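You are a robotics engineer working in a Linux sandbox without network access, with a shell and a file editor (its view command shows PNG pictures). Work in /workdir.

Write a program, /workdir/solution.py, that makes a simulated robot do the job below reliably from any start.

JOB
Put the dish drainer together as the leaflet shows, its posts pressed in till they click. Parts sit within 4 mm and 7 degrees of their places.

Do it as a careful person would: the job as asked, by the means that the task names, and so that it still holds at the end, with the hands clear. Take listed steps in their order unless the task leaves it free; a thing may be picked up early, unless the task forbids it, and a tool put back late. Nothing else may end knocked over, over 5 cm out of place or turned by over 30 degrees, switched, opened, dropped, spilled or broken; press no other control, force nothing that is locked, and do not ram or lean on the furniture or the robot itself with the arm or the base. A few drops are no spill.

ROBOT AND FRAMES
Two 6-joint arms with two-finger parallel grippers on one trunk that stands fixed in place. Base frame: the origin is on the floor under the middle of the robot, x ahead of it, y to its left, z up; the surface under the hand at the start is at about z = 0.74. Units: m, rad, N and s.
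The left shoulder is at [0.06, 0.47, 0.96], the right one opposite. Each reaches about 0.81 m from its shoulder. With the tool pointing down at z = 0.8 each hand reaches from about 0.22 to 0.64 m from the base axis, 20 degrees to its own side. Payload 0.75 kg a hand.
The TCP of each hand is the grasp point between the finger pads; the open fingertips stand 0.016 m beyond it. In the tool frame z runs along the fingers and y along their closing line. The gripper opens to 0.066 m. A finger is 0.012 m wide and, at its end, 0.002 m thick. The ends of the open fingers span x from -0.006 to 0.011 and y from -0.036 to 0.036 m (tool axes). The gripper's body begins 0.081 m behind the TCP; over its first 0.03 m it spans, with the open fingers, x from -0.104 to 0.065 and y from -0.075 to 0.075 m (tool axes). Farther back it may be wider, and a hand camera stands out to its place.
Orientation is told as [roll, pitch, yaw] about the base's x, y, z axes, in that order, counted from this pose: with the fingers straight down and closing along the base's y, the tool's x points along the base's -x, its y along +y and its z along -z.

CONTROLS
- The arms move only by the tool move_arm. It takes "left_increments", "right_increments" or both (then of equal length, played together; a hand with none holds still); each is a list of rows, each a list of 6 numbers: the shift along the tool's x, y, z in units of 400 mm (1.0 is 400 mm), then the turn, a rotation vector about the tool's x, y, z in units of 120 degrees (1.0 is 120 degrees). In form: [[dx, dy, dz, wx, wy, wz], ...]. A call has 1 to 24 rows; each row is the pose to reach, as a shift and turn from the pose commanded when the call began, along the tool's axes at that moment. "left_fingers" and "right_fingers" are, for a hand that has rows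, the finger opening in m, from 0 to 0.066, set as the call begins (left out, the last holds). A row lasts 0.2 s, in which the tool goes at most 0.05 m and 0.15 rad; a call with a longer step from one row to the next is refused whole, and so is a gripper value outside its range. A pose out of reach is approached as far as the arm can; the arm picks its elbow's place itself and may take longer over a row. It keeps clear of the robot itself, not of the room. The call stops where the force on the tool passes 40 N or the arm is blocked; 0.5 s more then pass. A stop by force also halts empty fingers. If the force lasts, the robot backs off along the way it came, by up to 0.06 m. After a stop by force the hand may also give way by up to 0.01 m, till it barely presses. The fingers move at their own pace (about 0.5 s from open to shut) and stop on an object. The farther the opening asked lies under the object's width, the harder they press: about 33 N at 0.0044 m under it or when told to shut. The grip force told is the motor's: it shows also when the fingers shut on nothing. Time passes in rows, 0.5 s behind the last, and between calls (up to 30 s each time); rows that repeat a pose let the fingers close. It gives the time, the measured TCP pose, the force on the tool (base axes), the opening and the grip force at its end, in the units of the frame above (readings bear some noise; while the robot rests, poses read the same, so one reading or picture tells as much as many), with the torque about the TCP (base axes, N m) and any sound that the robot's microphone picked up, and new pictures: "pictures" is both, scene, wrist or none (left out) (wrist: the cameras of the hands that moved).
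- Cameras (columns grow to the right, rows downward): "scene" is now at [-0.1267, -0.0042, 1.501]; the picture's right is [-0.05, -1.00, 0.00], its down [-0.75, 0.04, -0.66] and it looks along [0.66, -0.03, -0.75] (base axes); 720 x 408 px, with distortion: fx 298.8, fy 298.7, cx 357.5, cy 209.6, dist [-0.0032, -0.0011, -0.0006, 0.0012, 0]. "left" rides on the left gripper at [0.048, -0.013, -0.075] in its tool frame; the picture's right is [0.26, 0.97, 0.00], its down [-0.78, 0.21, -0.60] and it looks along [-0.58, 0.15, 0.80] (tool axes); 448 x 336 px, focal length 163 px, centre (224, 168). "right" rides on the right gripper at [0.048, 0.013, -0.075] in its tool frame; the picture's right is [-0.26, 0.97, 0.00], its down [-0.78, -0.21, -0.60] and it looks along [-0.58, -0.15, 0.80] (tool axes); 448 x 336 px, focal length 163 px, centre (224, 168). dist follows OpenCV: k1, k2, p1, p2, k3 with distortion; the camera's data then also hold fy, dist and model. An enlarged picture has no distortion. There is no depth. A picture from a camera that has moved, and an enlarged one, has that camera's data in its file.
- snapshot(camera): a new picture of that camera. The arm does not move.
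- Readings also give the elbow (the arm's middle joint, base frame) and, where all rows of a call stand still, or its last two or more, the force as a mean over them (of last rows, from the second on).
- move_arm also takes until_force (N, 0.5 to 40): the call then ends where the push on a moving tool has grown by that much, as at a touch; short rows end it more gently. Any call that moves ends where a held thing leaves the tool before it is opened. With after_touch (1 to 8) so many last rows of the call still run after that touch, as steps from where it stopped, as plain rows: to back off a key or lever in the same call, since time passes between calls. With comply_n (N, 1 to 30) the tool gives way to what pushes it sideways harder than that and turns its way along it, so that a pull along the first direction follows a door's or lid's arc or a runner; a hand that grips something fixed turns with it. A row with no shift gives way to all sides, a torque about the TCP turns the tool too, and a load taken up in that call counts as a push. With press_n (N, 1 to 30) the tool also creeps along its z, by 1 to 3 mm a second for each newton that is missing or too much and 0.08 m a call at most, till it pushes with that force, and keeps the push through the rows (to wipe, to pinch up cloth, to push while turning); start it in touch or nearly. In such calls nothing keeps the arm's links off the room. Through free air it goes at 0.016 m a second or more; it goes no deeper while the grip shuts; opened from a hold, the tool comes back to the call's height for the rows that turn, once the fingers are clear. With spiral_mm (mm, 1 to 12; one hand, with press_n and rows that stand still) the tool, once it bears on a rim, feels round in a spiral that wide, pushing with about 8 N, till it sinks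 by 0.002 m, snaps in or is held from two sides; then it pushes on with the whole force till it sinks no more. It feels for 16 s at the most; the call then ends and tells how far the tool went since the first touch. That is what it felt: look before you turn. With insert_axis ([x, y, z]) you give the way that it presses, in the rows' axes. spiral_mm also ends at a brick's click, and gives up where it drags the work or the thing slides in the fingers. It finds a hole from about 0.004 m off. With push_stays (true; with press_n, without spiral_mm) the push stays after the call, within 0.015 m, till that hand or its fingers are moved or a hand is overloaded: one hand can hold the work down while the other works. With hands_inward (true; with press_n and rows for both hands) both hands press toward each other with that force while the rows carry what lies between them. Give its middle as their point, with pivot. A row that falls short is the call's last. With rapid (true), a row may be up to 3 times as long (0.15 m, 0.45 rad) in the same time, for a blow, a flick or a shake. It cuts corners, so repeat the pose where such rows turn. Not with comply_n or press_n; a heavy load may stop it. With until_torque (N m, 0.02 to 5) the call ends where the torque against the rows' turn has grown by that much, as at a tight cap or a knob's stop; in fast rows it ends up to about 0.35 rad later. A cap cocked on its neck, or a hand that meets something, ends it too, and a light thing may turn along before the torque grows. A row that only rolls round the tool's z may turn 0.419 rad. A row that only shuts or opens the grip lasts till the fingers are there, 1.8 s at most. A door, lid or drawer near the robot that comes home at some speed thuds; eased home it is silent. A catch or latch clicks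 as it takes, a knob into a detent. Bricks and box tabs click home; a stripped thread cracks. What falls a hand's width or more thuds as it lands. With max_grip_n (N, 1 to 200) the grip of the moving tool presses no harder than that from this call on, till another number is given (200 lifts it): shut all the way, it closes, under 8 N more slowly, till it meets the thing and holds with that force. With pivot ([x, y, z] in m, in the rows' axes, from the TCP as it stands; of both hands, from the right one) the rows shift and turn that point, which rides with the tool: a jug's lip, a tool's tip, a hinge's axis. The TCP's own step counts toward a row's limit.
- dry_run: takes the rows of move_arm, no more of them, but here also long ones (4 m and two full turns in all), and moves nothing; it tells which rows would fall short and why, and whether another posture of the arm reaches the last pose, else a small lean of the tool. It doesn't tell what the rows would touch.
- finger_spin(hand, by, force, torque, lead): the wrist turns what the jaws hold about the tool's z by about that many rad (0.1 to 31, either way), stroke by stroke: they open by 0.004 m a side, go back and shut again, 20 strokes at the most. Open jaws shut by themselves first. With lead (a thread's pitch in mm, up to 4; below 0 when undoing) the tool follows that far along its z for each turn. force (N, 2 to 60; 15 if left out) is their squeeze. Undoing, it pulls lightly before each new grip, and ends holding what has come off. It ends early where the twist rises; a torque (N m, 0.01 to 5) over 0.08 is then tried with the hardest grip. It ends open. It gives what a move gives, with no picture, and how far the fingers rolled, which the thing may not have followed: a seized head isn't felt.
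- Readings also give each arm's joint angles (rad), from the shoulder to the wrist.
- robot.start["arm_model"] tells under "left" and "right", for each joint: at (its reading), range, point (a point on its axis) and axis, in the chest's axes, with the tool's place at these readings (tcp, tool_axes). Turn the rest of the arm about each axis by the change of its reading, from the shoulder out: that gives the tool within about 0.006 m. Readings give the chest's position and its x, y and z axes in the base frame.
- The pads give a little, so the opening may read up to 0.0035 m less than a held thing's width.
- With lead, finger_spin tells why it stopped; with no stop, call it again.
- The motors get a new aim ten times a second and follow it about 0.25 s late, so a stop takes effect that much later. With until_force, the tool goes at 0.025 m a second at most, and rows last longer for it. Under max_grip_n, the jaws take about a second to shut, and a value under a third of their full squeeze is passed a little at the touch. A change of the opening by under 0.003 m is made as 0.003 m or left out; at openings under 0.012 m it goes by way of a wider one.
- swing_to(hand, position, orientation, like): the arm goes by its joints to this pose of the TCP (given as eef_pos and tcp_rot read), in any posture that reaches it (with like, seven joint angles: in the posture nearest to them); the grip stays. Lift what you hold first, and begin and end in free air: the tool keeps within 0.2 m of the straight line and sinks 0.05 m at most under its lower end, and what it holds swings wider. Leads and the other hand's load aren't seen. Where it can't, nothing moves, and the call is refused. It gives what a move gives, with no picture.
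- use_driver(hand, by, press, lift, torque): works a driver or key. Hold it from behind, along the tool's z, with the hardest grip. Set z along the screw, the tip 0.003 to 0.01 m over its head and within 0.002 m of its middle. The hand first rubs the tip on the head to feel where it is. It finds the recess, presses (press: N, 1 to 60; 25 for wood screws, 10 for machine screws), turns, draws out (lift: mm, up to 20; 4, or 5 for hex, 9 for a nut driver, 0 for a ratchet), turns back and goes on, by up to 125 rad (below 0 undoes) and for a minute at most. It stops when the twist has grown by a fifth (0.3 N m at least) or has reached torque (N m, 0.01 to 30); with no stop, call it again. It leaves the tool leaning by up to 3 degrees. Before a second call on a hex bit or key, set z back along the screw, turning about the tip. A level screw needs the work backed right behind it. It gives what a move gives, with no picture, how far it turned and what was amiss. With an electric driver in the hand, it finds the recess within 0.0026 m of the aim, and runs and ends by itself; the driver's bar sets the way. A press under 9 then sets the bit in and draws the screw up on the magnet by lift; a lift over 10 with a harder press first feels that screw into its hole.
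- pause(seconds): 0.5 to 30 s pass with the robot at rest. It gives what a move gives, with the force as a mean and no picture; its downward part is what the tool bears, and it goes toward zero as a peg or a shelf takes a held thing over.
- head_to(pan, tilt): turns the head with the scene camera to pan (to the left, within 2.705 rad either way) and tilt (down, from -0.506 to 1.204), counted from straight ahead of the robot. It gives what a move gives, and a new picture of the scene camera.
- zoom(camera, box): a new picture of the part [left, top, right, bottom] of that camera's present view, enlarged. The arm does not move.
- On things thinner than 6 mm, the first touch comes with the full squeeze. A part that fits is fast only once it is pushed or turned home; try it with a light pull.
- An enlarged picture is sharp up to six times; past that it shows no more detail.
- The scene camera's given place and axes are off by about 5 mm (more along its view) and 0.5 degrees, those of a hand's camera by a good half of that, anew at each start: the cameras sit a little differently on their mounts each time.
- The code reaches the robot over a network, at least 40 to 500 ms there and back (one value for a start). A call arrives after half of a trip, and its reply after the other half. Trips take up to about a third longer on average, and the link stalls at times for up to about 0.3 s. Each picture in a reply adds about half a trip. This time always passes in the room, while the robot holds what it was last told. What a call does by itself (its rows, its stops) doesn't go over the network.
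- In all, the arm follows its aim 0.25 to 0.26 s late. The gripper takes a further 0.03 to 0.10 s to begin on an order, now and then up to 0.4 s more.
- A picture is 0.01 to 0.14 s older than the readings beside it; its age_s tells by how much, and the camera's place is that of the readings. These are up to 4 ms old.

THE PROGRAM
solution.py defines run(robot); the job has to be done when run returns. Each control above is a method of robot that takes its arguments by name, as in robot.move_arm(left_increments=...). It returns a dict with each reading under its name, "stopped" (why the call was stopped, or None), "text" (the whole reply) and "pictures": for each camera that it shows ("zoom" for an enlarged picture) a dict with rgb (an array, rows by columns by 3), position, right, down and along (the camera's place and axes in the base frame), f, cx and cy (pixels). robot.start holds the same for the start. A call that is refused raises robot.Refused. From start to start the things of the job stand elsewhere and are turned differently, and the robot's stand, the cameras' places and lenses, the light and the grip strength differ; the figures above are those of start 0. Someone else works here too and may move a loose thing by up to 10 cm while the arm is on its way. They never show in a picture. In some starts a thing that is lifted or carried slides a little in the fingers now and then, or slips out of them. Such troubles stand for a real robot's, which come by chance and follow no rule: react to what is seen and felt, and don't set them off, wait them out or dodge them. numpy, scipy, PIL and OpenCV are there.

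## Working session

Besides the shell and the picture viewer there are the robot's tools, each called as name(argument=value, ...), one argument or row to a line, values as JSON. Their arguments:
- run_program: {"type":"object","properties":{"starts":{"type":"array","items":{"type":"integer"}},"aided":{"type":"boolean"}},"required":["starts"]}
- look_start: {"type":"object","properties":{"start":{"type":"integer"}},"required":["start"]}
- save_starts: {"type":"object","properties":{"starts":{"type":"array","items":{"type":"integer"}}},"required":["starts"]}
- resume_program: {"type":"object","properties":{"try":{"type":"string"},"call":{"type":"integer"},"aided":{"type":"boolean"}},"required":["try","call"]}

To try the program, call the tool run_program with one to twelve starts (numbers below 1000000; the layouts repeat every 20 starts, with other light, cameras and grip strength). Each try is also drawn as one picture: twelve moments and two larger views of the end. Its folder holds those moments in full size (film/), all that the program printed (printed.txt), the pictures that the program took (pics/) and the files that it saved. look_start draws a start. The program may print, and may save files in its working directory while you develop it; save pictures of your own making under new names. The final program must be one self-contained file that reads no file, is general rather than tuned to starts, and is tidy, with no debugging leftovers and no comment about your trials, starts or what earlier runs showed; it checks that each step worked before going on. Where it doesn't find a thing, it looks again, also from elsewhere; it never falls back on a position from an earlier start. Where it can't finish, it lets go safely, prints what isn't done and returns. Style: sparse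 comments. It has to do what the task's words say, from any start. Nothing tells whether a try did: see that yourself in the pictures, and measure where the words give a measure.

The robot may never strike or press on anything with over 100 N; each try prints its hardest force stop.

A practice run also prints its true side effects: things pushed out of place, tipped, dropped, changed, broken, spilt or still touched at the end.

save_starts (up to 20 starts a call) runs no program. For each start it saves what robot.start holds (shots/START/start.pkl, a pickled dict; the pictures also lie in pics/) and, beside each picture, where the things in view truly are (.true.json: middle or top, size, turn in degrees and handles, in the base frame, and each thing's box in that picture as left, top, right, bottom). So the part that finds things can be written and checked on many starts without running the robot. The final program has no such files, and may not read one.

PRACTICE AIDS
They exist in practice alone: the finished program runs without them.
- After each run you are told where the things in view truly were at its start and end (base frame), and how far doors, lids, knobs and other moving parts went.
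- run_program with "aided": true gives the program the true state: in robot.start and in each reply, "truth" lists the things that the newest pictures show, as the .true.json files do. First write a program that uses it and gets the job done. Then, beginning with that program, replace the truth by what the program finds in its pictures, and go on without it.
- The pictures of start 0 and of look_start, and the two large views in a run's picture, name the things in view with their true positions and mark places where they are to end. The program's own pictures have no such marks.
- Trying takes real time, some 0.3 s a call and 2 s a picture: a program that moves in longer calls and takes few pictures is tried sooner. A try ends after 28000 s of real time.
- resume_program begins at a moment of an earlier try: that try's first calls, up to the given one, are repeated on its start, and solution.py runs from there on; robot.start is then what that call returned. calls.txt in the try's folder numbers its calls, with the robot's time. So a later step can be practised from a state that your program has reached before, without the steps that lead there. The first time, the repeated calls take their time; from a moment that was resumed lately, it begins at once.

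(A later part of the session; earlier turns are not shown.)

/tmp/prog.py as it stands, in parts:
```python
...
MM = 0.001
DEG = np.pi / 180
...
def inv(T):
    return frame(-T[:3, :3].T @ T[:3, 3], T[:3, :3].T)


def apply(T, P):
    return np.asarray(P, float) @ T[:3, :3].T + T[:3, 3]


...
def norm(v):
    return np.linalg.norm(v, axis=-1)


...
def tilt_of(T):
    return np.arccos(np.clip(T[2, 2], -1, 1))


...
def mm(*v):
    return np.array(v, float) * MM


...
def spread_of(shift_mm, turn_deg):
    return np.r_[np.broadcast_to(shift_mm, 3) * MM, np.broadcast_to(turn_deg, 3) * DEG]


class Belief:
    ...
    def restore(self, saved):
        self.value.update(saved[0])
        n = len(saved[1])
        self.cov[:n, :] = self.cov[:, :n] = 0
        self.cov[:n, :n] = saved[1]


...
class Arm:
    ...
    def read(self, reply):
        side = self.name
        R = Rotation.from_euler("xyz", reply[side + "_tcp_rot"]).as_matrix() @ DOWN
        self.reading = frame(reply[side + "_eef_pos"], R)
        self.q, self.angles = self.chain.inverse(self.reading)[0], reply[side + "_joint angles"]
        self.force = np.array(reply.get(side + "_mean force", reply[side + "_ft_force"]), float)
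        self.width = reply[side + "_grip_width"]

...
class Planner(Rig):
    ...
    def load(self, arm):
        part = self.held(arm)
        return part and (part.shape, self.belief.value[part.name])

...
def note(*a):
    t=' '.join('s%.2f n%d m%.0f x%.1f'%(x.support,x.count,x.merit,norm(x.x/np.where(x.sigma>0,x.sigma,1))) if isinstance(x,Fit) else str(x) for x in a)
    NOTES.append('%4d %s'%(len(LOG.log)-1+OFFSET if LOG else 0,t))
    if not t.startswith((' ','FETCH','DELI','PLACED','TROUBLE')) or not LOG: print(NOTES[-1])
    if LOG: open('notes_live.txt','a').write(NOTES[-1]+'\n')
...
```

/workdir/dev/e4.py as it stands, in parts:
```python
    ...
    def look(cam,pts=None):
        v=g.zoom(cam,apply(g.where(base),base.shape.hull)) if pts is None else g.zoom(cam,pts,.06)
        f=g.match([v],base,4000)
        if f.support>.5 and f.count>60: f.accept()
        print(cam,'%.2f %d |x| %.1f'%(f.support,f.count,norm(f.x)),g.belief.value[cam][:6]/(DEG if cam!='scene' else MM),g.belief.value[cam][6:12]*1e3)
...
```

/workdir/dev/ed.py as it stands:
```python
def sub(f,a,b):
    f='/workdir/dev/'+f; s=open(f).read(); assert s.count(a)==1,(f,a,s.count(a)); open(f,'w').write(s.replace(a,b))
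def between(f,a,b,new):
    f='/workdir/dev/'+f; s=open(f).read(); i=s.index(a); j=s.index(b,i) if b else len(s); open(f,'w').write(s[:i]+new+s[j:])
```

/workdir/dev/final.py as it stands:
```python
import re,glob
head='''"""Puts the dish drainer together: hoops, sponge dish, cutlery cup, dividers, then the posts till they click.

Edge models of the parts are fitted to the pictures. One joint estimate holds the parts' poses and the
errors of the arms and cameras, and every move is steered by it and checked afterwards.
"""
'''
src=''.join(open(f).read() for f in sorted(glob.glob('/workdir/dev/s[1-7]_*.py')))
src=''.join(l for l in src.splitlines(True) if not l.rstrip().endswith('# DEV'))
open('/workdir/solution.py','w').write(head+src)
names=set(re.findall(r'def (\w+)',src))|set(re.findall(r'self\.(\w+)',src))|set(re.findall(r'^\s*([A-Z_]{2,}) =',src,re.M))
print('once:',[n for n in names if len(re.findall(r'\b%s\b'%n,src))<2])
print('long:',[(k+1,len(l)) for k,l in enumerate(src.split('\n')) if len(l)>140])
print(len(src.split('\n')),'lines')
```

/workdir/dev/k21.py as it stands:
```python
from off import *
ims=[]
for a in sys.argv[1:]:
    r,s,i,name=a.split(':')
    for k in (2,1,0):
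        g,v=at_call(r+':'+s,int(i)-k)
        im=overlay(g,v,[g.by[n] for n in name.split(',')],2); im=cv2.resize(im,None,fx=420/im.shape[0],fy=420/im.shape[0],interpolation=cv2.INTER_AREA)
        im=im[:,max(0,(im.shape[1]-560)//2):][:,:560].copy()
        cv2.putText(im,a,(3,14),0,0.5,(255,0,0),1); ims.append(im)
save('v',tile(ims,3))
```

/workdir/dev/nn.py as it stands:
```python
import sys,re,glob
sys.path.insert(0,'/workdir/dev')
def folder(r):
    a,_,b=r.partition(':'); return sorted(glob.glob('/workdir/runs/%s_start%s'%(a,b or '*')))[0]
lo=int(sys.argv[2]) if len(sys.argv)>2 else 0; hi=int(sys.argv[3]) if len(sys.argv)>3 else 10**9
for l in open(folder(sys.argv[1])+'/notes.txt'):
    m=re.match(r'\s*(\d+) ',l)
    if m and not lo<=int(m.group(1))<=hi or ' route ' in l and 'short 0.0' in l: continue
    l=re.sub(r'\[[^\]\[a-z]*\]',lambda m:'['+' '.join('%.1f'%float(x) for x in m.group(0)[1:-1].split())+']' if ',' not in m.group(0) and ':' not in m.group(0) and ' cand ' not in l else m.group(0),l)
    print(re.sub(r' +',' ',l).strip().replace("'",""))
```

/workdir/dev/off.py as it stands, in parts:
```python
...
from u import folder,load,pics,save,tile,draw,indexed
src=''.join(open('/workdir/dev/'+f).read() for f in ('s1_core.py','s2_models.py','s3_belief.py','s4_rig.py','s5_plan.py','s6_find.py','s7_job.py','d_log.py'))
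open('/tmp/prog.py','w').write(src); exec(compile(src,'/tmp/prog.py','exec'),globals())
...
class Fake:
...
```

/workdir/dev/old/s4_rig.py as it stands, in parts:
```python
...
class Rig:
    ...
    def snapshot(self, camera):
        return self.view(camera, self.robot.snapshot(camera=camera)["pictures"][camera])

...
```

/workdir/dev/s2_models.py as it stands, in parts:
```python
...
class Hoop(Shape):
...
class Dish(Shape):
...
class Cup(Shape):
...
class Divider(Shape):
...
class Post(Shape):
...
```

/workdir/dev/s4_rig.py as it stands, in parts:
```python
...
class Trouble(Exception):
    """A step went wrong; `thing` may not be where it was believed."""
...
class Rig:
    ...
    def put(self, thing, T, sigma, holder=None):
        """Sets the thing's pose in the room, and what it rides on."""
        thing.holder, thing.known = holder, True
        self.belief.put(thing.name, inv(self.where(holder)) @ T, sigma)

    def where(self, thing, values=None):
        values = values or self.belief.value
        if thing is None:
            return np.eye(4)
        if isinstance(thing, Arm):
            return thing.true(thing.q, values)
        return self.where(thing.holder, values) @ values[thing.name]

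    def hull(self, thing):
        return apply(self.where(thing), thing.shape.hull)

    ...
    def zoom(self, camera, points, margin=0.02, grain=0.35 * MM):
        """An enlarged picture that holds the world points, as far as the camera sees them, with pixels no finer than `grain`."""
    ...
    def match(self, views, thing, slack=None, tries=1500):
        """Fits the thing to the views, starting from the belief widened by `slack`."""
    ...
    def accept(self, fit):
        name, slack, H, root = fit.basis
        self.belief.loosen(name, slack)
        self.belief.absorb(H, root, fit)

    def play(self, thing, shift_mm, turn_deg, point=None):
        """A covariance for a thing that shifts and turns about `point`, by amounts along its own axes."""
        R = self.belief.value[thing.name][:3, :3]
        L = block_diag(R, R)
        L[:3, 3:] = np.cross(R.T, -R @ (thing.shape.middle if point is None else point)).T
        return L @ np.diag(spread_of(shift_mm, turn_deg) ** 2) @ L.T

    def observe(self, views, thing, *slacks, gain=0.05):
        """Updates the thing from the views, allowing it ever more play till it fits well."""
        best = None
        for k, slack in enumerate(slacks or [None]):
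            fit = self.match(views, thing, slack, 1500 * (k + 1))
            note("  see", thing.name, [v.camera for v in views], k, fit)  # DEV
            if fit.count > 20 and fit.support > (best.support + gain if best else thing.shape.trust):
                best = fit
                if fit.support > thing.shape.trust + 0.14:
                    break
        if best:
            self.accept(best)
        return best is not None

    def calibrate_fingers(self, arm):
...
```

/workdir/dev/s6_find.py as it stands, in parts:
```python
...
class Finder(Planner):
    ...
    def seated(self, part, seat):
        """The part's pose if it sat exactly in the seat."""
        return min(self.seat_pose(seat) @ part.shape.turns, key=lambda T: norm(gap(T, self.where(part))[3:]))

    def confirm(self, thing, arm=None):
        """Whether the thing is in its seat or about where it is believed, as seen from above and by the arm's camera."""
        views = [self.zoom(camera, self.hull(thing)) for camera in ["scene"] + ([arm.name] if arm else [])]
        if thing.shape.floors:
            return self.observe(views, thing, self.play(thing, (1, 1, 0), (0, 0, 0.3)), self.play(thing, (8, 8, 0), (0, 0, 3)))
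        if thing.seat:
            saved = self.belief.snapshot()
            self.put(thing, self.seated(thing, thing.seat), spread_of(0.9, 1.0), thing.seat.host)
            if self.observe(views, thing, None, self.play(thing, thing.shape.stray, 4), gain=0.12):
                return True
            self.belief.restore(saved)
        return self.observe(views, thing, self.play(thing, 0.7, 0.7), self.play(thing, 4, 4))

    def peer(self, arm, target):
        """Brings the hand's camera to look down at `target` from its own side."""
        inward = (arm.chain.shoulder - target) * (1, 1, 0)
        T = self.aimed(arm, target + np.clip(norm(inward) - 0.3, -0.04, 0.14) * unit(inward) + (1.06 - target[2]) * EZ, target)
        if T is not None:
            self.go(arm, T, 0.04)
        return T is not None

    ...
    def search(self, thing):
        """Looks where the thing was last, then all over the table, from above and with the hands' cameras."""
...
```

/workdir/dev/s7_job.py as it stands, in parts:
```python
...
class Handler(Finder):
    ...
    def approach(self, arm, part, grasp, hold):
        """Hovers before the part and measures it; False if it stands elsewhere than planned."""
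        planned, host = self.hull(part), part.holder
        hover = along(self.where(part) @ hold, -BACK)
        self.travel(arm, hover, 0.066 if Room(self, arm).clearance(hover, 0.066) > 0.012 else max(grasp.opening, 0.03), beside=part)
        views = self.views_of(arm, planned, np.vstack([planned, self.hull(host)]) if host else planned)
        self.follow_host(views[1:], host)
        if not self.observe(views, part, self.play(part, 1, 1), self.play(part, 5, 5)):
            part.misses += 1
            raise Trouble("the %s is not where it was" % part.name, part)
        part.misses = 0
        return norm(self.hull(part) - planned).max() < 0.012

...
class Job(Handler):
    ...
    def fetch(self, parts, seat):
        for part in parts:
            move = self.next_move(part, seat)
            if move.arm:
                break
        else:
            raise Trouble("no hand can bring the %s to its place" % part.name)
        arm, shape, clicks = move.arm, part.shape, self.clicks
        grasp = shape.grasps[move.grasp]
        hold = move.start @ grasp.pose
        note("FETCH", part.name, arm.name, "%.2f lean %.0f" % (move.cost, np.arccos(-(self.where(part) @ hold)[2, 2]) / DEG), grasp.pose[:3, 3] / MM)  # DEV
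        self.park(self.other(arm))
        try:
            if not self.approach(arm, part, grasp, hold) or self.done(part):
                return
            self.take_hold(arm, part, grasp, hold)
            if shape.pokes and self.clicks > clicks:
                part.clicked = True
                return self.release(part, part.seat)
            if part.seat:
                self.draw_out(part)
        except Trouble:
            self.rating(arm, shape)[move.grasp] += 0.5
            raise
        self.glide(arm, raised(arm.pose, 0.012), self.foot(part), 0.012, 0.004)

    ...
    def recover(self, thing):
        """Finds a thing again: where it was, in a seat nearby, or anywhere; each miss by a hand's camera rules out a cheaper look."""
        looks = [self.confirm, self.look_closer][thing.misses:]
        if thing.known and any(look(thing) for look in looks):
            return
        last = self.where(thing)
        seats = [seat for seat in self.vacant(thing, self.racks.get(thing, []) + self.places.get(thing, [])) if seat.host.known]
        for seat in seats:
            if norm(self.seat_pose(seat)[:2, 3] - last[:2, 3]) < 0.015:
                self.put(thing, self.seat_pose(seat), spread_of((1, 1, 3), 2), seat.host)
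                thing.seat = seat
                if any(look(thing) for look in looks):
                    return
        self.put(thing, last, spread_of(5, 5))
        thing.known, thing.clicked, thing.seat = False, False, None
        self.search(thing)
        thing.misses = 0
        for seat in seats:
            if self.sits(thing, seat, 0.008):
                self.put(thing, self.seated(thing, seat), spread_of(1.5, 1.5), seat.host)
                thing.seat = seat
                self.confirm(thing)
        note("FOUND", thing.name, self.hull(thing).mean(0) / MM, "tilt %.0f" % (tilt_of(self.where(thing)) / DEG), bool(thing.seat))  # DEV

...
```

```bash
cd /workdir/dev; python nn.py 041:18 561 612 | cut -c1-150 | head -50; sed -n '/^class Base(/,/^class Hoop(/p' s2_models.py
```

```text
561 see base [left, scene, right] 0 s0.79 n493 m170 x1.0
561 see hoop 6 [left, scene, right] 0 s0.79 n369 m106 x2.0
561 standing [5.1 35.3 1.5]
563 feed over 6.6 off 2.1 [0.6 -1.5] [-0.2 0.1 0.6] [-0.7 -0.1 0.7] [-1.8 -1.8 -9.6 6.5 -0.6 6.3]
564 feed over 5.5 off 0.3 [-0.2 0.0] [-0.1 0.1 -0.2] [-0.5 0.3 1.0] [-1.2 -1.7 -7.8 4.9 -0.4 -2.6]
565 feed over 3.3 off 1.5 [-1.0 1.1] [0.2 0.2 -0.0] [-0.6 0.3 0.6] [-0.6 -3.1 -6.9 2.5 2.3 1.0]
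566 feed over 2.3 off 1.8 [-1.1 1.3] [0.3 0.2 -0.2] [0.6 -0.7 1.4] [-0.0 -2.1 -7.1 0.9 4.6 -0.2]
567 feed over -1.2 off 1.4 [1.2 -0.5] [-0.2 -0.3 -0.1] [-4.2 3.5 -0.2] [-0.8 -8.2 -6.0 1.8 -0.3 -1.6]
568 feed over -2.3 off 0.4 [0.3 0.1] [-0.2 -0.3 -0.1] [-4.7 3.7 -0.2] [-0.7 -11.2 1.1 1.3 -8.5 -2.6]
569 feed over -2.6 off 0.3 [0.2 0.1] [-0.2 -0.3 -0.1] [-3.3 2.4 1.0] [-0.6 -9.7 2.6 1.0 -11.8 -3.3]
570 feed over -3.1 off 1.0 [-0.7 0.6] [-0.1 -0.1 -0.1] [-0.8 0.2 4.7] [-0.5 -8.4 4.6 1.4 -12.0 -4.3]
571 feed over -3.3 off 0.6 [-0.6 0.1] [-0.1 -0.2 -0.1] [3.6 -1.7 7.9] [0.5 -9.1 4.8 0.5 3.2 -4.1]
572 feed over -3.8 off 0.8 [-0.6 -0.5] [-0.1 -0.2 0.0] [1.6 -0.2 4.7] [1.4 -8.7 2.3 1.6 6.9 -2.7]
575 see base [left, scene, right] 0 s0.76 n478 m154 x1.1
575 see hoop 6 [left, scene, right] 0 s0.71 n324 m74 x1.1
575 standing [1.8 14.2 0.6]
575 feed over -3.8 off 1.8 [-1.1 -1.1] [-0.6 0.0 0.3] [1.6 -0.2 4.7] [1.4 -8.7 2.3 1.6 6.9 -2.7]
576 feed over -3.7 off 1.9 [-0.9 -1.4] [-0.6 -0.0 0.4] [3.3 -0.7 6.5] [1.8 -8.7 2.1 6.3 7.2 2.6]
577 feed over -3.2 off 0.9 [0.6 -0.5] [-0.4 -0.4 0.1] [2.5 -0.3 2.9] [3.0 -8.0 1.1 4.3 5.0 5.2]
578 feed over -3.3 off 0.7 [0.5 -0.5] [-0.4 -0.4 0.0] [1.7 0.5 11.4] [3.1 -6.1 2.6 4.3 -7.0 4.4]
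579 feed over -3.3 off 0.7 [0.5 -0.5] [-0.4 -0.4 0.0] [2.2 0.6 11.2] [3.1 -6.1 2.6 4.5 -9.5 4.4]
580 feed over -3.3 off 0.7 [0.6 -0.3] [-0.4 -0.4 -0.1] [-1.5 2.4 8.0] [3.1 -6.1 2.7 4.4 -11.9 2.5]
581 feed over -3.3 off 0.4 [0.3 -0.2] [-0.4 -0.3 -0.1] [-0.8 2.3 8.4] [2.7 -5.2 1.7 5.2 -12.3 0.2]
582 feed over -3.3 off 0.4 [0.2 0.2] [-0.3 -0.3 -0.1] [-2.9 3.2 6.4] [3.1 -5.2 1.6 3.5 -12.5 -0.6]
588 see base [left, scene, right] 0 s0.78 n461 m161 x0.8
588 see hoop 6 [left, scene, right] 0 s0.77 n364 m98 x1.3
588 standing [1.5 28.7 0.7]
590 feed over 8.2 off 0.6 [-0.5 0.2] [0.2 0.2 0.1] [1.6 -0.3 1.3] [0.4 -3.3 -5.6 -0.3 3.7 5.7]
591 feed over 5.9 off 0.8 [0.1 -0.6] [-0.1 -0.0 0.2] [-1.6 1.2 0.6] [0.2 -6.1 -4.5 1.5 -4.6 6.3]
592 feed over 4.2 off 0.5 [-0.1 -0.3] [-0.1 -0.0 0.2] [-2.5 1.6 0.7] [-0.1 -7.1 -3.2 2.1 -5.2 6.9]
593 feed over 1.9 off 0.5 [-0.3 0.2] [-0.1 -0.0 -0.1] [-1.8 1.4 0.7] [0.0 -9.2 -2.2 1.8 -3.7 3.5]
594 feed over 1.3 off 1.1 [-0.9 0.5] [-0.1 0.1 -0.1] [-0.8 0.9 0.9] [-0.4 -8.2 -0.2 3.0 -4.3 1.7]
595 feed over 0.4 off 2.1 [-1.6 1.1] [0.1 0.2 -0.1] [0.7 -0.0 1.2] [0.4 -7.0 0.4 1.8 -1.1 1.9]
596 feed over -0.7 off 0.5 [-0.4 0.2] [-0.0 0.1 -0.1] [1.1 -0.9 1.2] [0.0 -6.2 -5.7 2.5 7.1 1.1]
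597 feed over -2.8 off 0.6 [0.2 -0.3] [-0.2 -0.1 -0.2] [-3.8 2.6 0.7] [0.2 -9.2 -3.5 2.7 -5.8 -1.6]
598 feed over -3.0 off 0.4 [0.0 -0.2] [-0.2 -0.1 -0.2] [-3.7 2.9 1.7] [0.3 -8.0 -1.0 3.1 -10.0 -3.7]
599 feed over -3.3 off 0.4 [-0.3 0.1] [-0.2 -0.1 -0.2] [-3.4 3.0 4.0] [0.2 -7.7 2.7 3.5 -14.1 -6.0]
600 feed over -3.4 off 0.6 [-0.3 0.4] [-0.1 -0.1 -0.2] [-4.8 4.2 6.5] [0.8 -5.0 2.8 2.2 -15.4 -7.0]
601 feed over -3.6 off 0.6 [-0.4 0.5] [0.0 -0.1 -0.0] [-2.6 2.6 6.8] [1.2 -5.2 2.8 0.8 -13.2 -5.9]
602 feed over -3.5 off 0.4 [-0.4 0.1] [-0.1 -0.1 0.1] [1.8 -0.2 7.8] [0.8 -5.6 3.6 2.1 2.0 -5.8]
605 see base [left, scene, right] 0 s0.74 n436 m147 x1.2
605 see hoop 6 [left, scene, right] 0 s0.75 n323 m89 x1.8
605 standing [1.1 14.1 0.7]
605 feed over -3.9 off 1.2 [-1.1 -0.2] [-0.5 0.5 0.2] [1.8 -0.2 7.8] [0.8 -5.6 3.6 2.1 2.0 -5.8]
606 feed over -4.0 off 0.7 [-0.1 -0.5] [-0.6 0.3 0.2] [-0.0 1.7 3.9] [0.6 -5.8 2.8 3.9 2.8 -3.8]
607 feed over -4.0 off 0.5 [-0.1 -0.3] [-0.4 0.2 0.3] [0.0 1.5 6.6] [2.0 -4.2 4.6 1.6 -6.5 0.8]
608 feed over -4.0 off 0.5 [0.1 -0.3] [-0.3 0.1 0.2] [0.9 0.7 9.1] [3.1 -4.6 4.7 -0.2 -7.3 6.3]
609 feed over -4.1 off 0.3 [-0.1 -0.2] [-0.3 0.2 0.1] [4.0 -0.8 13.9] [3.1 -3.2 2.4 0.7 -5.0 6.8]
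610 feed over -4.1 off 0.2 [-0.0 -0.1] [-0.3 0.2 -0.1] [2.7 0.1 12.4] [3.1 -2.8 1.6 1.3 -4.4 5.6]
611 feed over -4.2 off 0.3 [-0.2 -0.1] [-0.3 0.3 -0.2] [2.3 0.1 10.5] [2.8 -1.4 -0.8 2.6 -1.7 2.2]
class Base(Shape):
    HOOPS = [(-144.2 + 30 * k, -31.9) for k in range(6)]
    POSTS = [(-127.2 + 84 * k, 74.1) for k in range(4)]
    PEGS, WELL, FLOOR = (55.0, -31.9), (123.1, -31.9), 8.0
    floors = [((-163, -108, 0), (163, 108, FLOOR))]
    boxes = walls(164, 109, 0, 19, 3) + walls(31.5, 55.5, FLOOR, 21.5, 2, *WELL)
    columns = [(x, y + s, 7.3, 8, 26) for x, y in HOOPS for s in (-45, 45)] + [(x, y, 9.4, 8, 24) for x, y in POSTS]
    folds, trust = 1, 0.42

    def edges(self, eye):
        E = [ring(mm(*self.PEGS, 20) + mm(0, s, 0), 2.07 * MM, LIGHT, -1, n=6) for s in (-24, 24)]
        for x, y, r, _, z in self.columns:
            bore, drop = (3.1, 1.0) if r < 8 else (4.5, 0.65)
            E += [ring(mm(x, y, z - drop), bore * MM, LIGHT, 1), ring(mm(x, y, z), r * MM, LIGHT, -1)]
        for out, run, d, half in ((EX, EY, 162.5, 90), (-EX, EY, 162.5, 90), (EY, EX, 107.9, 145), (-EY, EX, 107.9, 145)):
            if eye @ out < d * MM:
                mid = out * d * MM + mm(0, 0, 18.2)
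                rim = tube(line(mid - run * half * MM, mid + run * half * MM, 6 * MM), 2 * MM, eye, LIGHT, 1)
                E.append(rim[rim[:, 6:9] @ (out + 0.3 * EZ) > 0])
        return np.vstack(E + [frame_edges(32.3, 56.35, 22.2, LIGHT, -1, *self.WELL, trim=5, step=5)])


class Hoop(Shape):
```

```bash
cd /workdir/dev; cat > k25.py <<'E'
from off import *
run=sys.argv[1]; L=load(run); g=Job(Fake(L[0][2]))
for a in sys.argv[2:]:
    i,n=a.split(':'); v=L[int(i)][3]; T=v[0][n]
    if v[1][n][0] is None: T=inv(v[0]['base'])@T
    print(i,n,v[1][n],T[:3,3]/MM,apply(T,mm(0,0,85))/MM,'tilt %.0f'%(tilt_of(T)/DEG))
E
python k25.py 041:18 "200:hoop 2" "224:hoop 3" "235:hoop 3" "240:hoop 3" "261:hoop 3" "265:hoop 3" "420:hoop 4" "459:hoop 5" "464:hoop 5" "750:hoop 2" "750:hoop 4" "840:hoop 4" "866:hoop 4"; python k21.py "041:18:605:hoop 6,base" "041:18:709:hoop 6,base"
```

```text
200 hoop 2 ('base', True) [-24.14 -31.87   8.07] [-24.66 -31.76  93.07] tilt 0
224 hoop 3 ('base', True) [-45.93 -31.11   9.29] [-29.15 -30.73  92.62] tilt 11
235 hoop 3 ('base', True) [-41.58 -31.21   9.1 ] [-25.75 -30.86  92.61] tilt 11
240 hoop 3 ('base', True) [-42.19 -31.12   8.75] [-25.4  -30.94  92.08] tilt 11
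261 hoop 3 ('base', True) [-39.45 -31.11   4.58] [-25.8  -31.16  88.48] tilt 9
265 hoop 3 ('base', True) [-38.85 -28.08   7.19] [-26.37 -29.63  91.26] tilt 9
420 hoop 4 ('base', True) [-84.27 -31.85   7.99] [-83.95 -31.64  92.99] tilt 0
459 hoop 5 ('base', True) [-84.56 -31.34   6.9 ] [-84.8  -31.19  91.9 ] tilt 0
464 hoop 5 ('base', True) [-84.42 -31.28   6.86] [-84.43 -30.8   91.86] tilt 0
750 hoop 2 ('base', True) [-48.44 -36.56  11.92] [-57.02 -35.5   96.47] tilt 6
750 hoop 4 ('base', True) [-54.96 -31.98   7.52] [-58.27 -30.59  92.44] tilt 2
840 hoop 4 ('base', True) [-110.52  -36.01    8.5 ] [-110.39  -35.27   93.49] tilt 1
866 hoop 4 ('base', True) [-110.4   -37.99   13.  ] [-109.65  -34.19   97.91] tilt 3
```

View /workdir/pics/v.png

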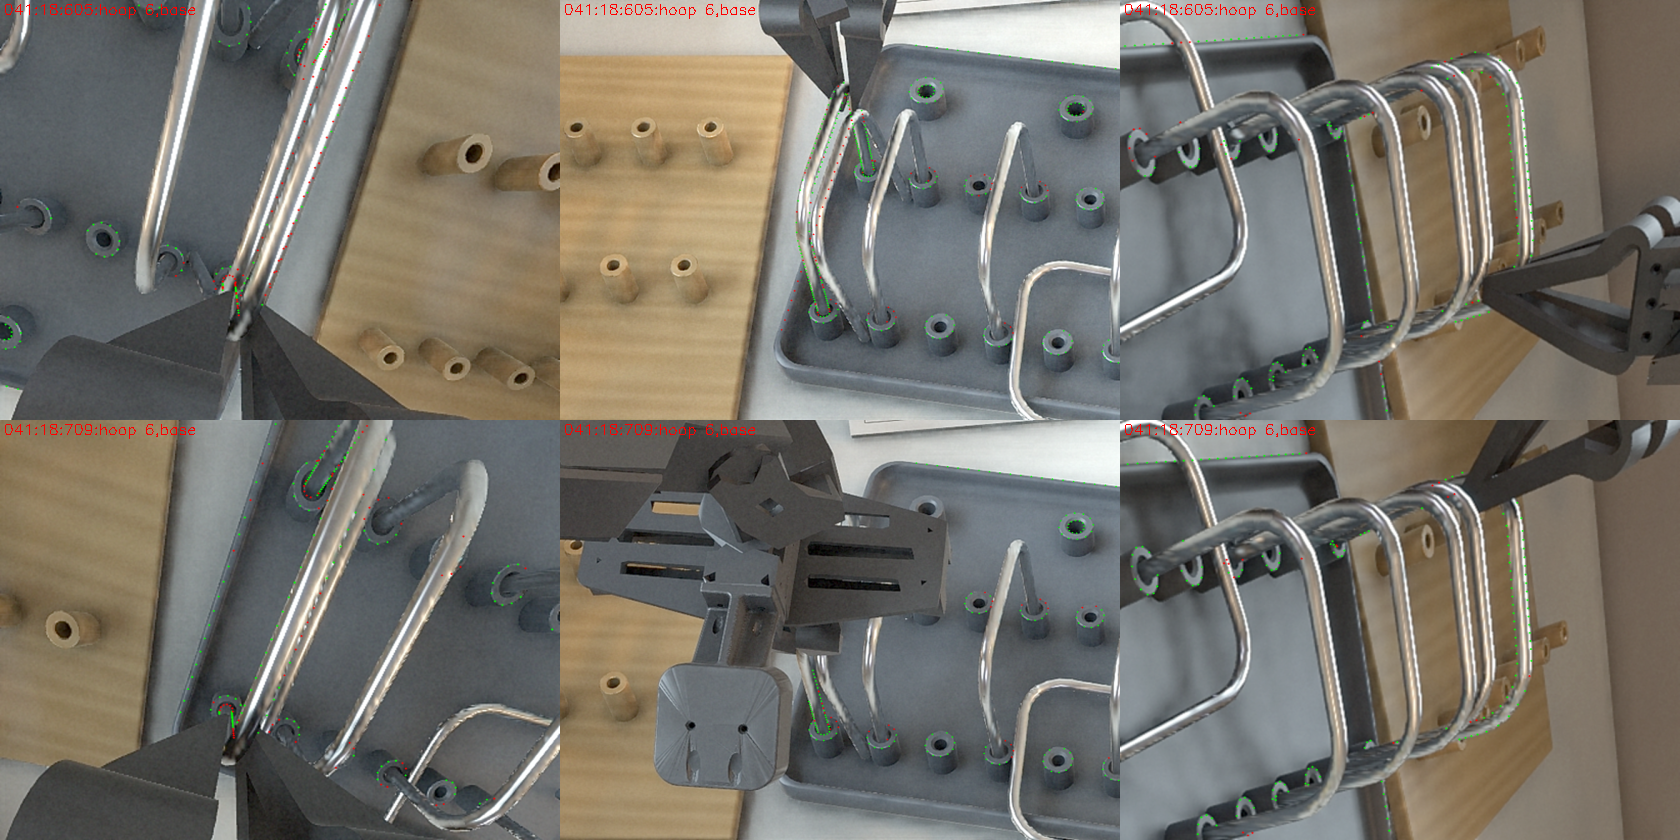

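```bash
cd /workdir/dev; cat > k26.py <<'E'
from off import *
import re
for run in sys.argv[1:]:
    L=load(run); on=None
    for l in open(folder(run)+'/notes.txt'):
        m=re.match(r'\s*(\d+) +(\S+) ?(.*)',l)
        if not m: continue
        i,w,rest=int(m.group(1)),m.group(2),m.group(3)
        if w=='MISFIT': print(run,i,w,rest)
        if w=='TROUBLE': on=re.search(r'hoop \d',rest); on=on and on.group(0); print(run,i,w,rest)
        if w=='PLACED' and on: print(run,i,w,rest); on=None
        if on and w in('FETCH','grip','FOUND'):
            v=L[i+1][3]; T=v[0][on]
            if v[1][on][0] is None: T=inv(v[0]['base'])@T
            print('   ',i,w,rest[:34],'| foot',(T[:3,3]/MM).round(),'top',(apply(T,mm(0,0,85))/MM).round(),'tilt %.0f'%(tilt_of(T)/DEG) if w!='grip' else '')
E
python k26.py 041:11 041:12 041:13 | cut -c1-150; python nn.py 041:11 100 125 | grep -v "sink\|feed" | head
```

```text
041:11 96 TROUBLE the hoop 1 is not seen in its place
    108 FETCH hoop 2 left 0.96 lean 30 [ 0.   39 | foot [  6. -32.   8.] top [  6. -31.  93.] tilt 0
    120 grip 4.6 [-0.84 -1.13 -0.56] [-0.01 -0. | foot [  6. -32.   8.] top [  6. -31.  93.] 
041:11 196 PLACED hoop 2 [ 0.47 -0.01  0.15]
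041:11 223 MISFIT hoop 3 [-9.  0.  0.]
041:11 258 TROUBLE the hoop 3 is not seen in its place
    269 FETCH hoop 3 right 1.12 lean 30 [ 0.   3 | foot [-65. -31.   9.] top [-62. -31.  93.] tilt 3
    280 grip 4.7 [ 0.96  0.76 -0.65] [-0.19 -0. | foot [ 6. -0. 91.] top [-36.  -0.  17.] 
041:11 327 PLACED hoop 3 [0.28 0.19 0.07]
041:11 419 MISFIT hoop 5 [9. 0. 0.]
041:11 453 TROUBLE the hoop 5 is not seen in its place
    464 FETCH hoop 5 left 3.01 lean 32 [ 0.   39 | foot [-102.  -32.    9.] top [-86. -33.  92.] tilt 11
    475 grip 12.1 [ 0.21  0.32 -0.83] [-0.01  0 | foot [-103.  -33.    7.] top [-87. -32.  90.] 
041:11 481 TROUBLE the hand did not get hold of the hoop 5
    489 FETCH hoop 5 left 1.97 lean 41 [ 0.   40 | foot [-93. -30.   6.] top [-87. -31.  91.] tilt 4
    500 grip 10.9 [ 1.45 -1.25 -0.08] [-0.41 -0 | foot [-93. -34.   5.] top [-88. -31.  90.] 
041:11 506 TROUBLE the hand did not get hold of the hoop 5
    514 FETCH hoop 5 left 2.46 lean 11 [ 0.   44 | foot [-95. -29.   7.] top [-91. -30.  92.] tilt 3
    519 FETCH hoop 5 left 1.96 lean 11 [ 0.   44 | foot [-81. -30.   8.] top [-91. -30.  92.] tilt 6
041:11 522 TROUBLE the hoop 5 is not where it was
    534 FETCH hoop 5 left 2.50 lean 21 [ 0.   39 | foot [-100.  -32.    7.] top [-90. -30.  92.] tilt 7
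    545 grip 10.7 [-0.27  0.08 -0.91] [0.01 0.1 | foot [-101.  -31.    7.] top [-91. -30.  92.] 
041:11 551 TROUBLE the hand did not get hold of the hoop 5
    559 FETCH hoop 5 left 5.69 lean 32 [ 13.14 - | foot [-99. -30.   7.] top [-95. -30.  92.] tilt 3
    576 grip 4.6 [-0.46 -0.39  4.67] [-0.07  0. | foot [-12.  45.  40.] top [ 37.  45. -30.] 
041:11 622 PLACED hoop 5 [ 0.45 -0.07  0.14]
041:12 179 MISFIT hoop 3 [9. 0. 0.]
041:12 213 TROUBLE the hoop 3 is not seen in its place
    224 FETCH hoop 3 left 5.50 lean 35 [ 13.14 - | foot [-43. -31.   7.] top [-43. -31.  92.] tilt 0
    240 grip 4.6 [0.15 1.3  3.42] [0.13 0.04 0. | foot [-14.  45.  40.] top [ 35.  45. -29.] 
041:12 284 PLACED hoop 3 [ 1.04 -0.64  0.38]
041:12 433 MISFIT hoop 6 [9. 0. 0.]
041:12 539 TROUBLE the hoop 6 is not seen in its place
    551 FETCH hoop 6 left 5.57 lean 35 [ 13.14 - | foot [-133.  -32.    7.] top [-133.  -31.   92.] tilt 1
    568 grip 4.6 [0.36 1.17 5.6 ] [-0.03 -0.08  | foot [-12.  45.  38.] top [ 36.  45. -31.] 
041:12 615 PLACED hoop 6 [ 0.69 -0.42  2.7 ]
041:13 183 MISFIT hoop 3 [-9.  0.  0.]
041:13 215 TROUBLE the hoop 3 is not seen in its place
    226 FETCH hoop 3 left 1.07 lean 30 [ 0.   39 | foot [-64. -32.   7.] top [-61. -32.  92.] tilt 2
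    237 grip 4.6 [-0.15  0.07 -0.8 ] [0.09 0.01 | foot [ 8.  0. 91.] top [-35.   0.  17.] 
041:13 282 PLACED hoop 3 [2.15 0.01 0.96]
041:13 372 MISFIT hoop 5 [9. 0. 0.]
041:13 407 TROUBLE the hoop 5 is not seen in its place
    418 FETCH hoop 5 left 0.92 lean 24 [ 0.   44 | foot [-109.  -34.    2.] top [-138.  -29.   82.] tilt 20
    422 FETCH hoop 5 left 1.08 lean 34 [ 0.   44 | foot [-93. -31.   8.] top [-138.  -31.   80.] tilt 33
    432 grip 4.6 [ 0.32 -1.    0.65] [-0.11 -0. | foot [29.  0. 86.] top [44.  0.  2.] 
041:13 479 PLACED hoop 5 [ 0.23 -0.08  0.21]
100 see base [scene] 0 s0.84 n556 m198 x0.8
101 see hoop board [scene] 0 s0.71 n331 m109 x1.7
102 see post board [scene] 0 s0.70 n210 m70 x1.0
103 see cutlery cup [scene] 0 s0.94 n339 m124 x0.1
104 see sponge dish [scene] 0 s0.80 n215 m54 x0.1
107 see hoop 1 [scene, right] 0 s0.72 n252 m41 x1.1
108 plan [1.0 left 6]
108 FETCH hoop 2 left 0.96 lean 30 [0.0 39.9 81.5]
113 see hoop board [scene] 0 s0.66 n331 m97 x0.4
113 see hoop 2 [left, scene] 0 s0.71 n226 m47 x1.7
```

```bash
cd /workdir/dev; python nn.py 041:18 900 | grep -v "feed\|sink\|cand\|see base\|see hoop board\|see post board\|see cutl\|see sponge\|host moved\|watch" | cut -c1-130 | head -40; ls /workdir/runs/041_start18/state* | tr '\n' ' ' | sed 's/\/workdir\/runs\/041_start18\///g'; grep -l "no hand can bring" /workdir/runs/0[234]*/notes.txt | while read f; do echo $f $(grep "no hand can bring" $f | awk '{print $1,$8,$9}' | sort -n | awk '{a[$2" "$3]++; l[$2" "$3]=$1} END{for(k in a) printf "%s x%d @%s; ", k,a[k],l[k]}'); done
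```

```text
909 see hoop 4 [left, scene, right] 0 s0.63 n204 m40 x2.2
909 see hoop 4 [left, scene, right] 1 s0.68 n205 m46 x1.2
909 see hoop 4 [left, scene, right] 2 s0.69 n205 m46 x1.0
909 standing [3.7 35.1 2.5]
925 see hoop 4 [left, scene, right] 0 s0.73 n160 m40 x1.7
925 standing [0.6 12.6 0.5]
937 see hoop 4 [scene, left] 0 s0.70 n160 m27 x1.7
937 PLACED hoop 4 [0.5 0.0 1.5]
945 see hoop 1 [scene] 0 s0.73 n130 m27 x0.2
946 see hoop 2 [scene] 0 s0.77 n130 m27 x0.2
947 see hoop 3 [scene] 0 s0.15 n130 m-15 x1.1
947 see hoop 3 [scene] 1 s0.45 n105 m3 x5.2
947 see hoop 3 [scene] 0 s0.15 n130 m-15 x0.6
947 see hoop 3 [scene] 1 s0.57 n116 m8 x5.8
948 see hoop 4 [scene] 0 s0.75 n130 m29 x1.9
949 see hoop 5 [scene] 0 s0.21 n130 m-10 x0.7
949 see hoop 5 [scene] 1 s0.82 n164 m44 x3.9
950 see hoop 6 [scene] 0 s0.76 n119 m26 x0.5
951 TROUBLE no hand can bring the hoop 3 to its place
957 TROUBLE no hand can bring the hoop 3 to its place
963 TROUBLE no hand can bring the hoop 3 to its place
969 TROUBLE no hand can bring the hoop 3 to its place
975 TROUBLE no hand can bring the hoop 3 to its place
975 FAILED no hand can bring the hoop 3 to its place
975 cpu 95 calls 976 peak 266 MB
state_120.pkl state_153.pkl state_181.pkl state_234.pkl state_259.pkl state_283.pkl state_323.pkl state_34.pkl state_352.pkl state_387.pkl state_412.pkl state_458.pkl state_482.pkl state_530.pkl state_555.pkl state_59.pkl state_686.pkl state_749.pkl state_773.pkl state_820.pkl state_839.pkl state_864.pkl state_889.pkl state_95.pkl state_950.pkl state_956.pkl state_962.pkl state_968.pkl state_974.pkl /workdir/runs/022_start10/notes.txt post 4 x8 @616; | File x1 @616;
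/workdir/runs/023_start27/notes.txt sponge dish x5 @460; File "solution.py", x1 @460;
/workdir/runs/023_start38/notes.txt sponge dish x5 @520; File "solution.py", x1 @520;
/workdir/runs/024_start58/notes.txt sponge dish x2 @392;
/workdir/runs/030_start67/notes.txt sponge dish x3 @490;
/workdir/runs/033_start106/notes.txt cutlery cup x6 @493;
/workdir/runs/034_start141/notes.txt hoop 6 x1 @47;
/workdir/runs/035_start1/notes.txt post 1 x6 @210; bring the x2 @356; divider 2 x6 @356;
/workdir/runs/035_start13/notes.txt bring the x1 @466; divider 2 x6 @466;
/workdir/runs/035_start2/notes.txt post 1 x5 @340; cutlery cup x4 @169; bring the x2 @340;
/workdir/runs/035_start4/notes.txt post 1 x6 @246; cutlery cup x6 @96; bring the x2 @246;
/workdir/runs/036_start14/notes.txt cutlery cup x5 @119; bring the x1 @119;
/workdir/runs/041_start18/notes.txt hoop 3 x6 @975;
```

```bash
cd /workdir/dev; cat > e42.py <<'E'
from ed import *
sub('s4_rig.py','''        if best:
            self.accept(best)
        return best is not None
''','''        if not best:
            return False
        saved = self.belief.snapshot()
        self.accept(best)
        if self.mistaken(thing):
            note("  mistaken", thing.name)  # DEV
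            self.belief.restore(saved)
            return False
        return True

    def mistaken(self, thing):
        """Whether the thing is taken to be where another of its kind is."""
        middles = {t: apply(self.where(t), t.shape.middle) for t in self.things if t.shape is thing.shape and (t.known or t is thing)}
        return sum(norm(p - middles[thing]) < 0.005 for p in middles.values()) > 1
''')
between('s6_find.py','    def confirm(self, thing, arm=None):','    def peer(','''    def confirm(self, thing, arm=None):
        """Whether the thing is in its seat or where it is believed, as seen from above; with the arm's camera too, it may have strayed."""
        views = [self.zoom(camera, self.hull(thing)) for camera in ["scene"] + ([arm.name] if arm else [])]
        if thing.shape.floors:
            return self.observe(views, thing, self.play(thing, (1, 1, 0), (0, 0, 0.3)), self.play(thing, (8, 8, 0), (0, 0, 3)))
        if thing.seat:
            saved = self.belief.snapshot()
            self.put(thing, self.seated(thing, thing.seat), spread_of(0.9, 1.0), thing.seat.host)
            if self.observe(views, thing, *[None, self.play(thing, thing.shape.stray, 4)][:len(views)], gain=0.12):
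                return True
            self.belief.restore(saved)
        return self.observe(views, thing, *[self.play(thing, 0.7, 0.7), self.play(thing, 4, 4)][:len(views)])

''')
sub('s7_job.py','''            raise Trouble("no hand can bring the %s to its place" % part.name)
''','''            part.misses += 1
            raise Trouble("no hand can bring the %s to its place" % part.name, part)
''')
sub('s7_job.py','''or anywhere; each miss by a hand's camera rules out a cheaper look."""''','''or anywhere; each miss at that place rules out a cheaper look."""''')
E
python e42.py; cat > k27.py <<'E'
import glob,re,collections
# scene-only looks at parts: how often the narrow stage is under trust
T={'hoop':.52}; c=collections.Counter(); bad=[]
exec(open('off.py').read().split("np.set_printoptions")[0])
trust={'hoop':Hoop.trust,'cutlery':Cup.trust,'sponge':Dish.trust,'divider':Divider.trust,'post':Post.trust}
for f in sorted(glob.glob('/workdir/runs/0[34]*_start*/notes.txt')):
    if int(f.split('/')[3][:3]) not in (37,38,40): continue
    prev=''
    for l in open(f):
        m=re.match(r"\s*(\d+)\s+see (\w+)( \w+)? \['scene'\] 0 s([\d.]+) n(\d+)",l)
        if m and m.group(3)!=' board' and m.group(2)!='base':
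            k=m.group(2); c[k]+=1
            if float(m.group(4))<=trust[k] or int(m.group(5))<=20: bad.append((f.split('/')[3],m.group(1),k+m.group(3),m.group(4),m.group(5)))
print(c,trust); print(*bad,sep='\n')
E
python k27.py; grep -n "stray" s2_models.py
```

```text
Counter({'hoop': 210, 'cutlery': 85, 'post': 84, 'sponge': 72, 'divider': 66}) {'hoop': 0.52, 'cutlery': 0.6, 'sponge': 0.6, 'divider': 0.5, 'post': 0.55}
('037_start162', '407', 'sponge dish', '0.14', '226')
('037_start172', '952', 'hoop 4', '0.49', '128')
('037_start172', '1084', 'hoop 4', '0.43', '130')
('037_start173', '455', 'cutlery cup', '0.06', '341')
154:    trust, stray = 0.6, 4
288:    trust, stray, falls = 0.5, (15, 3, 3), [(90, 0, 0)]
```

```bash
cd /workdir/dev; cat > e43.py <<'E'
from ed import *
old=open('old/v40/s6_find.py').read(); i=old.index('    def confirm(self, thing, arm=None):'); j=old.index('    def peer(')
between('s6_find.py','    def confirm(self, thing, arm=None):','    def peer(',old[i:j]+'''    def stayed(self, thing):
        """Confirms it from above alone, which is not enough for a part that seems to have strayed."""
        saved, before = self.belief.snapshot(), self.hull(thing)
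        if self.confirm(thing) and (thing.shape.floors or norm(self.hull(thing) - before).max() < 0.005):
            return True
        self.belief.restore(saved)
        return False

''')
sub('s7_job.py','looks = [self.confirm, self.look_closer]','looks = [self.stayed, self.look_closer]')
sub('s7_job.py','''                thing.seat = seat
                self.confirm(thing)
''','''                thing.seat = seat
                self.stayed(thing)
''')
E
python e43.py; sed -n '/def recover/,/def regroup/p' s7_job.py; python final.py; python lint.py; sh mk.sh x9.py
```

```text
    def recover(self, thing):
        """Finds a thing again: where it was, in a seat nearby, or anywhere; each miss at that place rules out a cheaper look."""
        looks = [self.stayed, self.look_closer][thing.misses:]
        if thing.known and any(look(thing) for look in looks):
            return
        last = self.where(thing)
        seats = [seat for seat in self.vacant(thing, self.racks.get(thing, []) + self.places.get(thing, [])) if seat.host.known]
        for seat in seats:
            if norm(self.seat_pose(seat)[:2, 3] - last[:2, 3]) < 0.015:
                self.put(thing, self.seat_pose(seat), spread_of((1, 1, 3), 2), seat.host)
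                thing.seat = seat
                if any(look(thing) for look in looks):
                    return
        self.put(thing, last, spread_of(5, 5))
        thing.known, thing.clicked, thing.seat = False, False, None
        self.search(thing)
        thing.misses = 0
        for seat in seats:
            if self.sits(thing, seat, 0.008):
                self.put(thing, self.seated(thing, seat), spread_of(1.5, 1.5), seat.host)
                thing.seat = seat
                self.stayed(thing)
        note("FOUND", thing.name, self.hull(thing).mean(0) / MM, "tilt %.0f" % (tilt_of(self.where(thing)) / DEG), bool(thing.seat))  # DEV

    def regroup(self, doubted):
once: []
long: []
2302 lines
unused globals ['run']
attrs never read set()
```

run_program(
  starts=[18,38,5],
  aided=true,
)

```text
start 18: the program ran to its end; ended at 795 s after 558 calls; force stops 0; side effects: none; picture: runs/042_start18/film.png
truly, at the start (base frame, m): drainer base middle [0.399, 0.018, 0.753], turned -98.0 degrees; plate hoop middle [0.41, 0.425, 0.794], turned -90.0 degrees; plate hoop middle [0.41, 0.389, 0.794], turned -90.0 degrees; plate hoop middle [0.41, 0.353, 0.794], turned -90.0 degrees; plate hoop middle [0.41, 0.317, 0.794], turned -90.0 degrees; plate hoop middle [0.41, 0.281, 0.794], turned -90.0 degrees; plate hoop middle [0.41, 0.245, 0.794], turned -90.0 degrees; teal cutlery cup middle [0.421, -0.419, 0.79], turned 149.0 degrees; cup divider middle [0.401, -0.232, 0.8], turned -90.0 degrees; cup divider middle [0.349, -0.232, 0.8], turned -90.0 degrees; yellow sponge dish middle [0.443, -0.253, 0.763], turned -177.0 degrees; teal glass post middle [0.506, -0.235, 0.807], turned -90.0 degrees; teal glass post middle [0.506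, -0.291, 0.807], turned -90.0 degrees; teal glass post middle [0.507, -0.347, 0.807], turned -90.0 degrees; teal glass post middle [0.507, -0.403, 0.807], turned -90.0 degrees; hoop board middle [0.41, 0.335, 0.758], turned -90.0 degrees
truly, at the end (base frame, m): drainer base middle [0.399, 0.018, 0.753], turned -98.0 degrees; plate hoop middle [0.388, 0.164, 0.792], turned -98.0 degrees; plate hoop middle [0.384, 0.134, 0.792], turned 82.0 degrees; plate hoop middle [0.38, 0.104, 0.792], turned 82.0 degrees; plate hoop middle [0.375, 0.075, 0.792], turned 82.0 degrees; plate hoop middle [0.37, 0.043, 0.792], turned 82.0 degrees; plate hoop middle [0.367, 0.015, 0.792], turned 82.0 degrees; teal cutlery cup middle [0.421, -0.419, 0.79], turned 149.0 degrees; cup divider middle [0.401, -0.232, 0.8], turned -90.0 degrees; cup divider middle [0.349, -0.232, 0.8], turned -90.0 degrees; yellow sponge dish middle [0.443, -0.253, 0.763], turned -177.0 degrees; teal glass post middle [0.506, -0.235, 0.807], turned -90.0 degrees; teal glass post middle [0.506, -0.291, 0.807], turned -90.0 degrees; teal glass post middle [0.507, -0.347, 0.807], turned -90.0 degrees; teal glass post middle [0.507, -0.403, 0.807], turned -90.0 degrees; hoop board middle [0.409, 0.334, 0.758], turned -90.0 degrees
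 180 MISFIT hoop 3 [9. 0. 0.]
Looking again: the hoop 3 is not seen in its place.
 439 MISFIT hoop 6 [-9.  0.  0.]
Looking again: the hoop 6 is not seen in its place.
 558 OK
 558 cpu 66 calls 559 peak 267 MB

start 38: the program ran to its end; ended at 968 s after 567 calls; force stops 0; side effects: none; picture: runs/042_start38/film.png
truly, at the start (base frame, m): drainer base middle [0.399, 0.018, 0.753], turned -98.0 degrees; plate hoop middle [0.41, 0.425, 0.794], turned -90.0 degrees; plate hoop middle [0.41, 0.389, 0.794], turned -90.0 degrees; plate hoop middle [0.41, 0.353, 0.794], turned -90.0 degrees; plate hoop middle [0.41, 0.317, 0.794], turned -90.0 degrees; plate hoop middle [0.41, 0.281, 0.794], turned -90.0 degrees; plate hoop middle [0.41, 0.245, 0.794], turned -90.0 degrees; teal cutlery cup middle [0.421, -0.419, 0.79], turned 149.0 degrees; cup divider middle [0.401, -0.232, 0.8], turned -90.0 degrees; cup divider middle [0.349, -0.232, 0.8], turned -90.0 degrees; yellow sponge dish middle [0.444, -0.253, 0.763], turned -177.0 degrees; teal glass post middle [0.506, -0.235, 0.807], turned -90.0 degrees; teal glass post middle [0.507, -0.291, 0.807], turned -90.0 degrees; teal glass post middle [0.507, -0.347, 0.807], turned -90.0 degrees; teal glass post middle [0.507, -0.403, 0.807], turned -90.0 degrees; hoop board middle [0.41, 0.335, 0.758], turned -90.0 degrees
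truly, at the end (base frame, m): drainer base middle [0.399, 0.018, 0.753], turned -98.0 degrees; plate hoop middle [0.388, 0.166, 0.792], turned -98.0 degrees; plate hoop middle [0.384, 0.134, 0.792], turned 82.0 degrees; plate hoop middle [0.38, 0.105, 0.792], turned 82.0 degrees; plate hoop middle [0.375, 0.075, 0.792], turned 82.0 degrees; plate hoop middle [0.37, 0.043, 0.792], turned 82.0 degrees; plate hoop middle [0.367, 0.016, 0.792], turned 82.0 degrees; teal cutlery cup middle [0.421, -0.419, 0.79], turned 149.0 degrees; cup divider middle [0.401, -0.232, 0.8], turned -90.0 degrees; cup divider middle [0.349, -0.232, 0.8], turned -90.0 degrees; yellow sponge dish middle [0.444, -0.253, 0.763], turned -177.0 degrees; teal glass post middle [0.506, -0.235, 0.807], turned -90.0 degrees; teal glass post middle [0.507, -0.291, 0.807], turned -90.0 degrees; teal glass post middle [0.507, -0.347, 0.807], turned -90.0 degrees; teal glass post middle [0.507, -0.403, 0.807], turned -90.0 degrees; hoop board middle [0.41, 0.334, 0.758], turned -90.0 degrees
 186 MISFIT hoop 3 [9. 0. 0.]
Looking again: the hoop 3 is not seen in its place.
 441 MISFIT hoop 6 [-9.  0.  0.]
Looking again: the hoop 6 is not seen in its place.
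 567 OK
 567 cpu 68 calls 568 peak 283 MB

start 5: the program ran to its end; ended at 825 s after 591 calls; force stops 0; side effects: none; picture: runs/042_start5/film.png
truly, at the start (base frame, m): drainer base middle [0.439, 0.104, 0.753], turned -88.0 degrees; plate hoop middle [0.459, 0.524, 0.794], turned -98.0 degrees; plate hoop middle [0.454, 0.489, 0.794], turned -98.0 degrees; plate hoop middle [0.449, 0.453, 0.794], turned -98.0 degrees; plate hoop middle [0.444, 0.417, 0.794], turned -98.0 degrees; plate hoop middle [0.439, 0.382, 0.794], turned -98.0 degrees; plate hoop middle [0.434, 0.346, 0.794], turned -98.0 degrees; teal cutlery cup middle [0.417, -0.339, 0.788], turned -8.0 degrees; cup divider middle [0.44, -0.117, 0.8], turned -90.0 degrees; cup divider middle [0.388, -0.117, 0.8], turned -90.0 degrees; yellow sponge dish middle [0.356, -0.216, 0.763], turned 118.0 degrees; teal glass post middle [0.545, -0.12, 0.807], turned -90.0 degrees; teal glass post middle [0.545, -0.176, 0.807], turned -90.0 degrees; teal glass post middle [0.545, -0.232, 0.807], turned -90.0 degrees; teal glass post middle [0.545, -0.288, 0.807], turned -90.0 degrees; post board middle [0.46, -0.205, 0.754], turned -90.0 degrees
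truly, at the end (base frame, m): drainer base middle [0.439, 0.104, 0.753], turned -88.0 degrees; plate hoop middle [0.403, 0.246, 0.792], turned -88.0 degrees; plate hoop middle [0.404, 0.216, 0.792], turned 92.0 degrees; plate hoop middle [0.405, 0.186, 0.792], turned 92.0 degrees; plate hoop middle [0.406, 0.156, 0.792], turned -88.0 degrees; plate hoop middle [0.407, 0.124, 0.792], turned -88.0 degrees; plate hoop middle [0.408, 0.096, 0.792], turned -88.0 degrees; teal cutlery cup middle [0.417, -0.339, 0.788], turned -8.0 degrees; cup divider middle [0.44, -0.117, 0.8], turned -90.0 degrees; cup divider middle [0.388, -0.117, 0.8], turned -90.0 degrees; yellow sponge dish middle [0.356, -0.216, 0.763], turned 118.0 degrees; teal glass post middle [0.545, -0.12, 0.807], turned -90.0 degrees; teal glass post middle [0.545, -0.176, 0.807], turned -90.0 degrees; teal glass post middle [0.545, -0.232, 0.807], turned -90.0 degrees; teal glass post middle [0.545, -0.288, 0.807], turned -90.0 degrees; hoop board middle [0.448, 0.437, 0.758], turned -98.0 degrees
 177 MISFIT hoop 3 [9. 0. 0.]
Looking again: the hoop 3 is not seen in its place.
 461 MISFIT hoop 6 [-9.  0.  0.]
Looking again: the hoop 6 is not seen in its place.
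 591 OK
 591 cpu 71 calls 592 peak 301 MB
```

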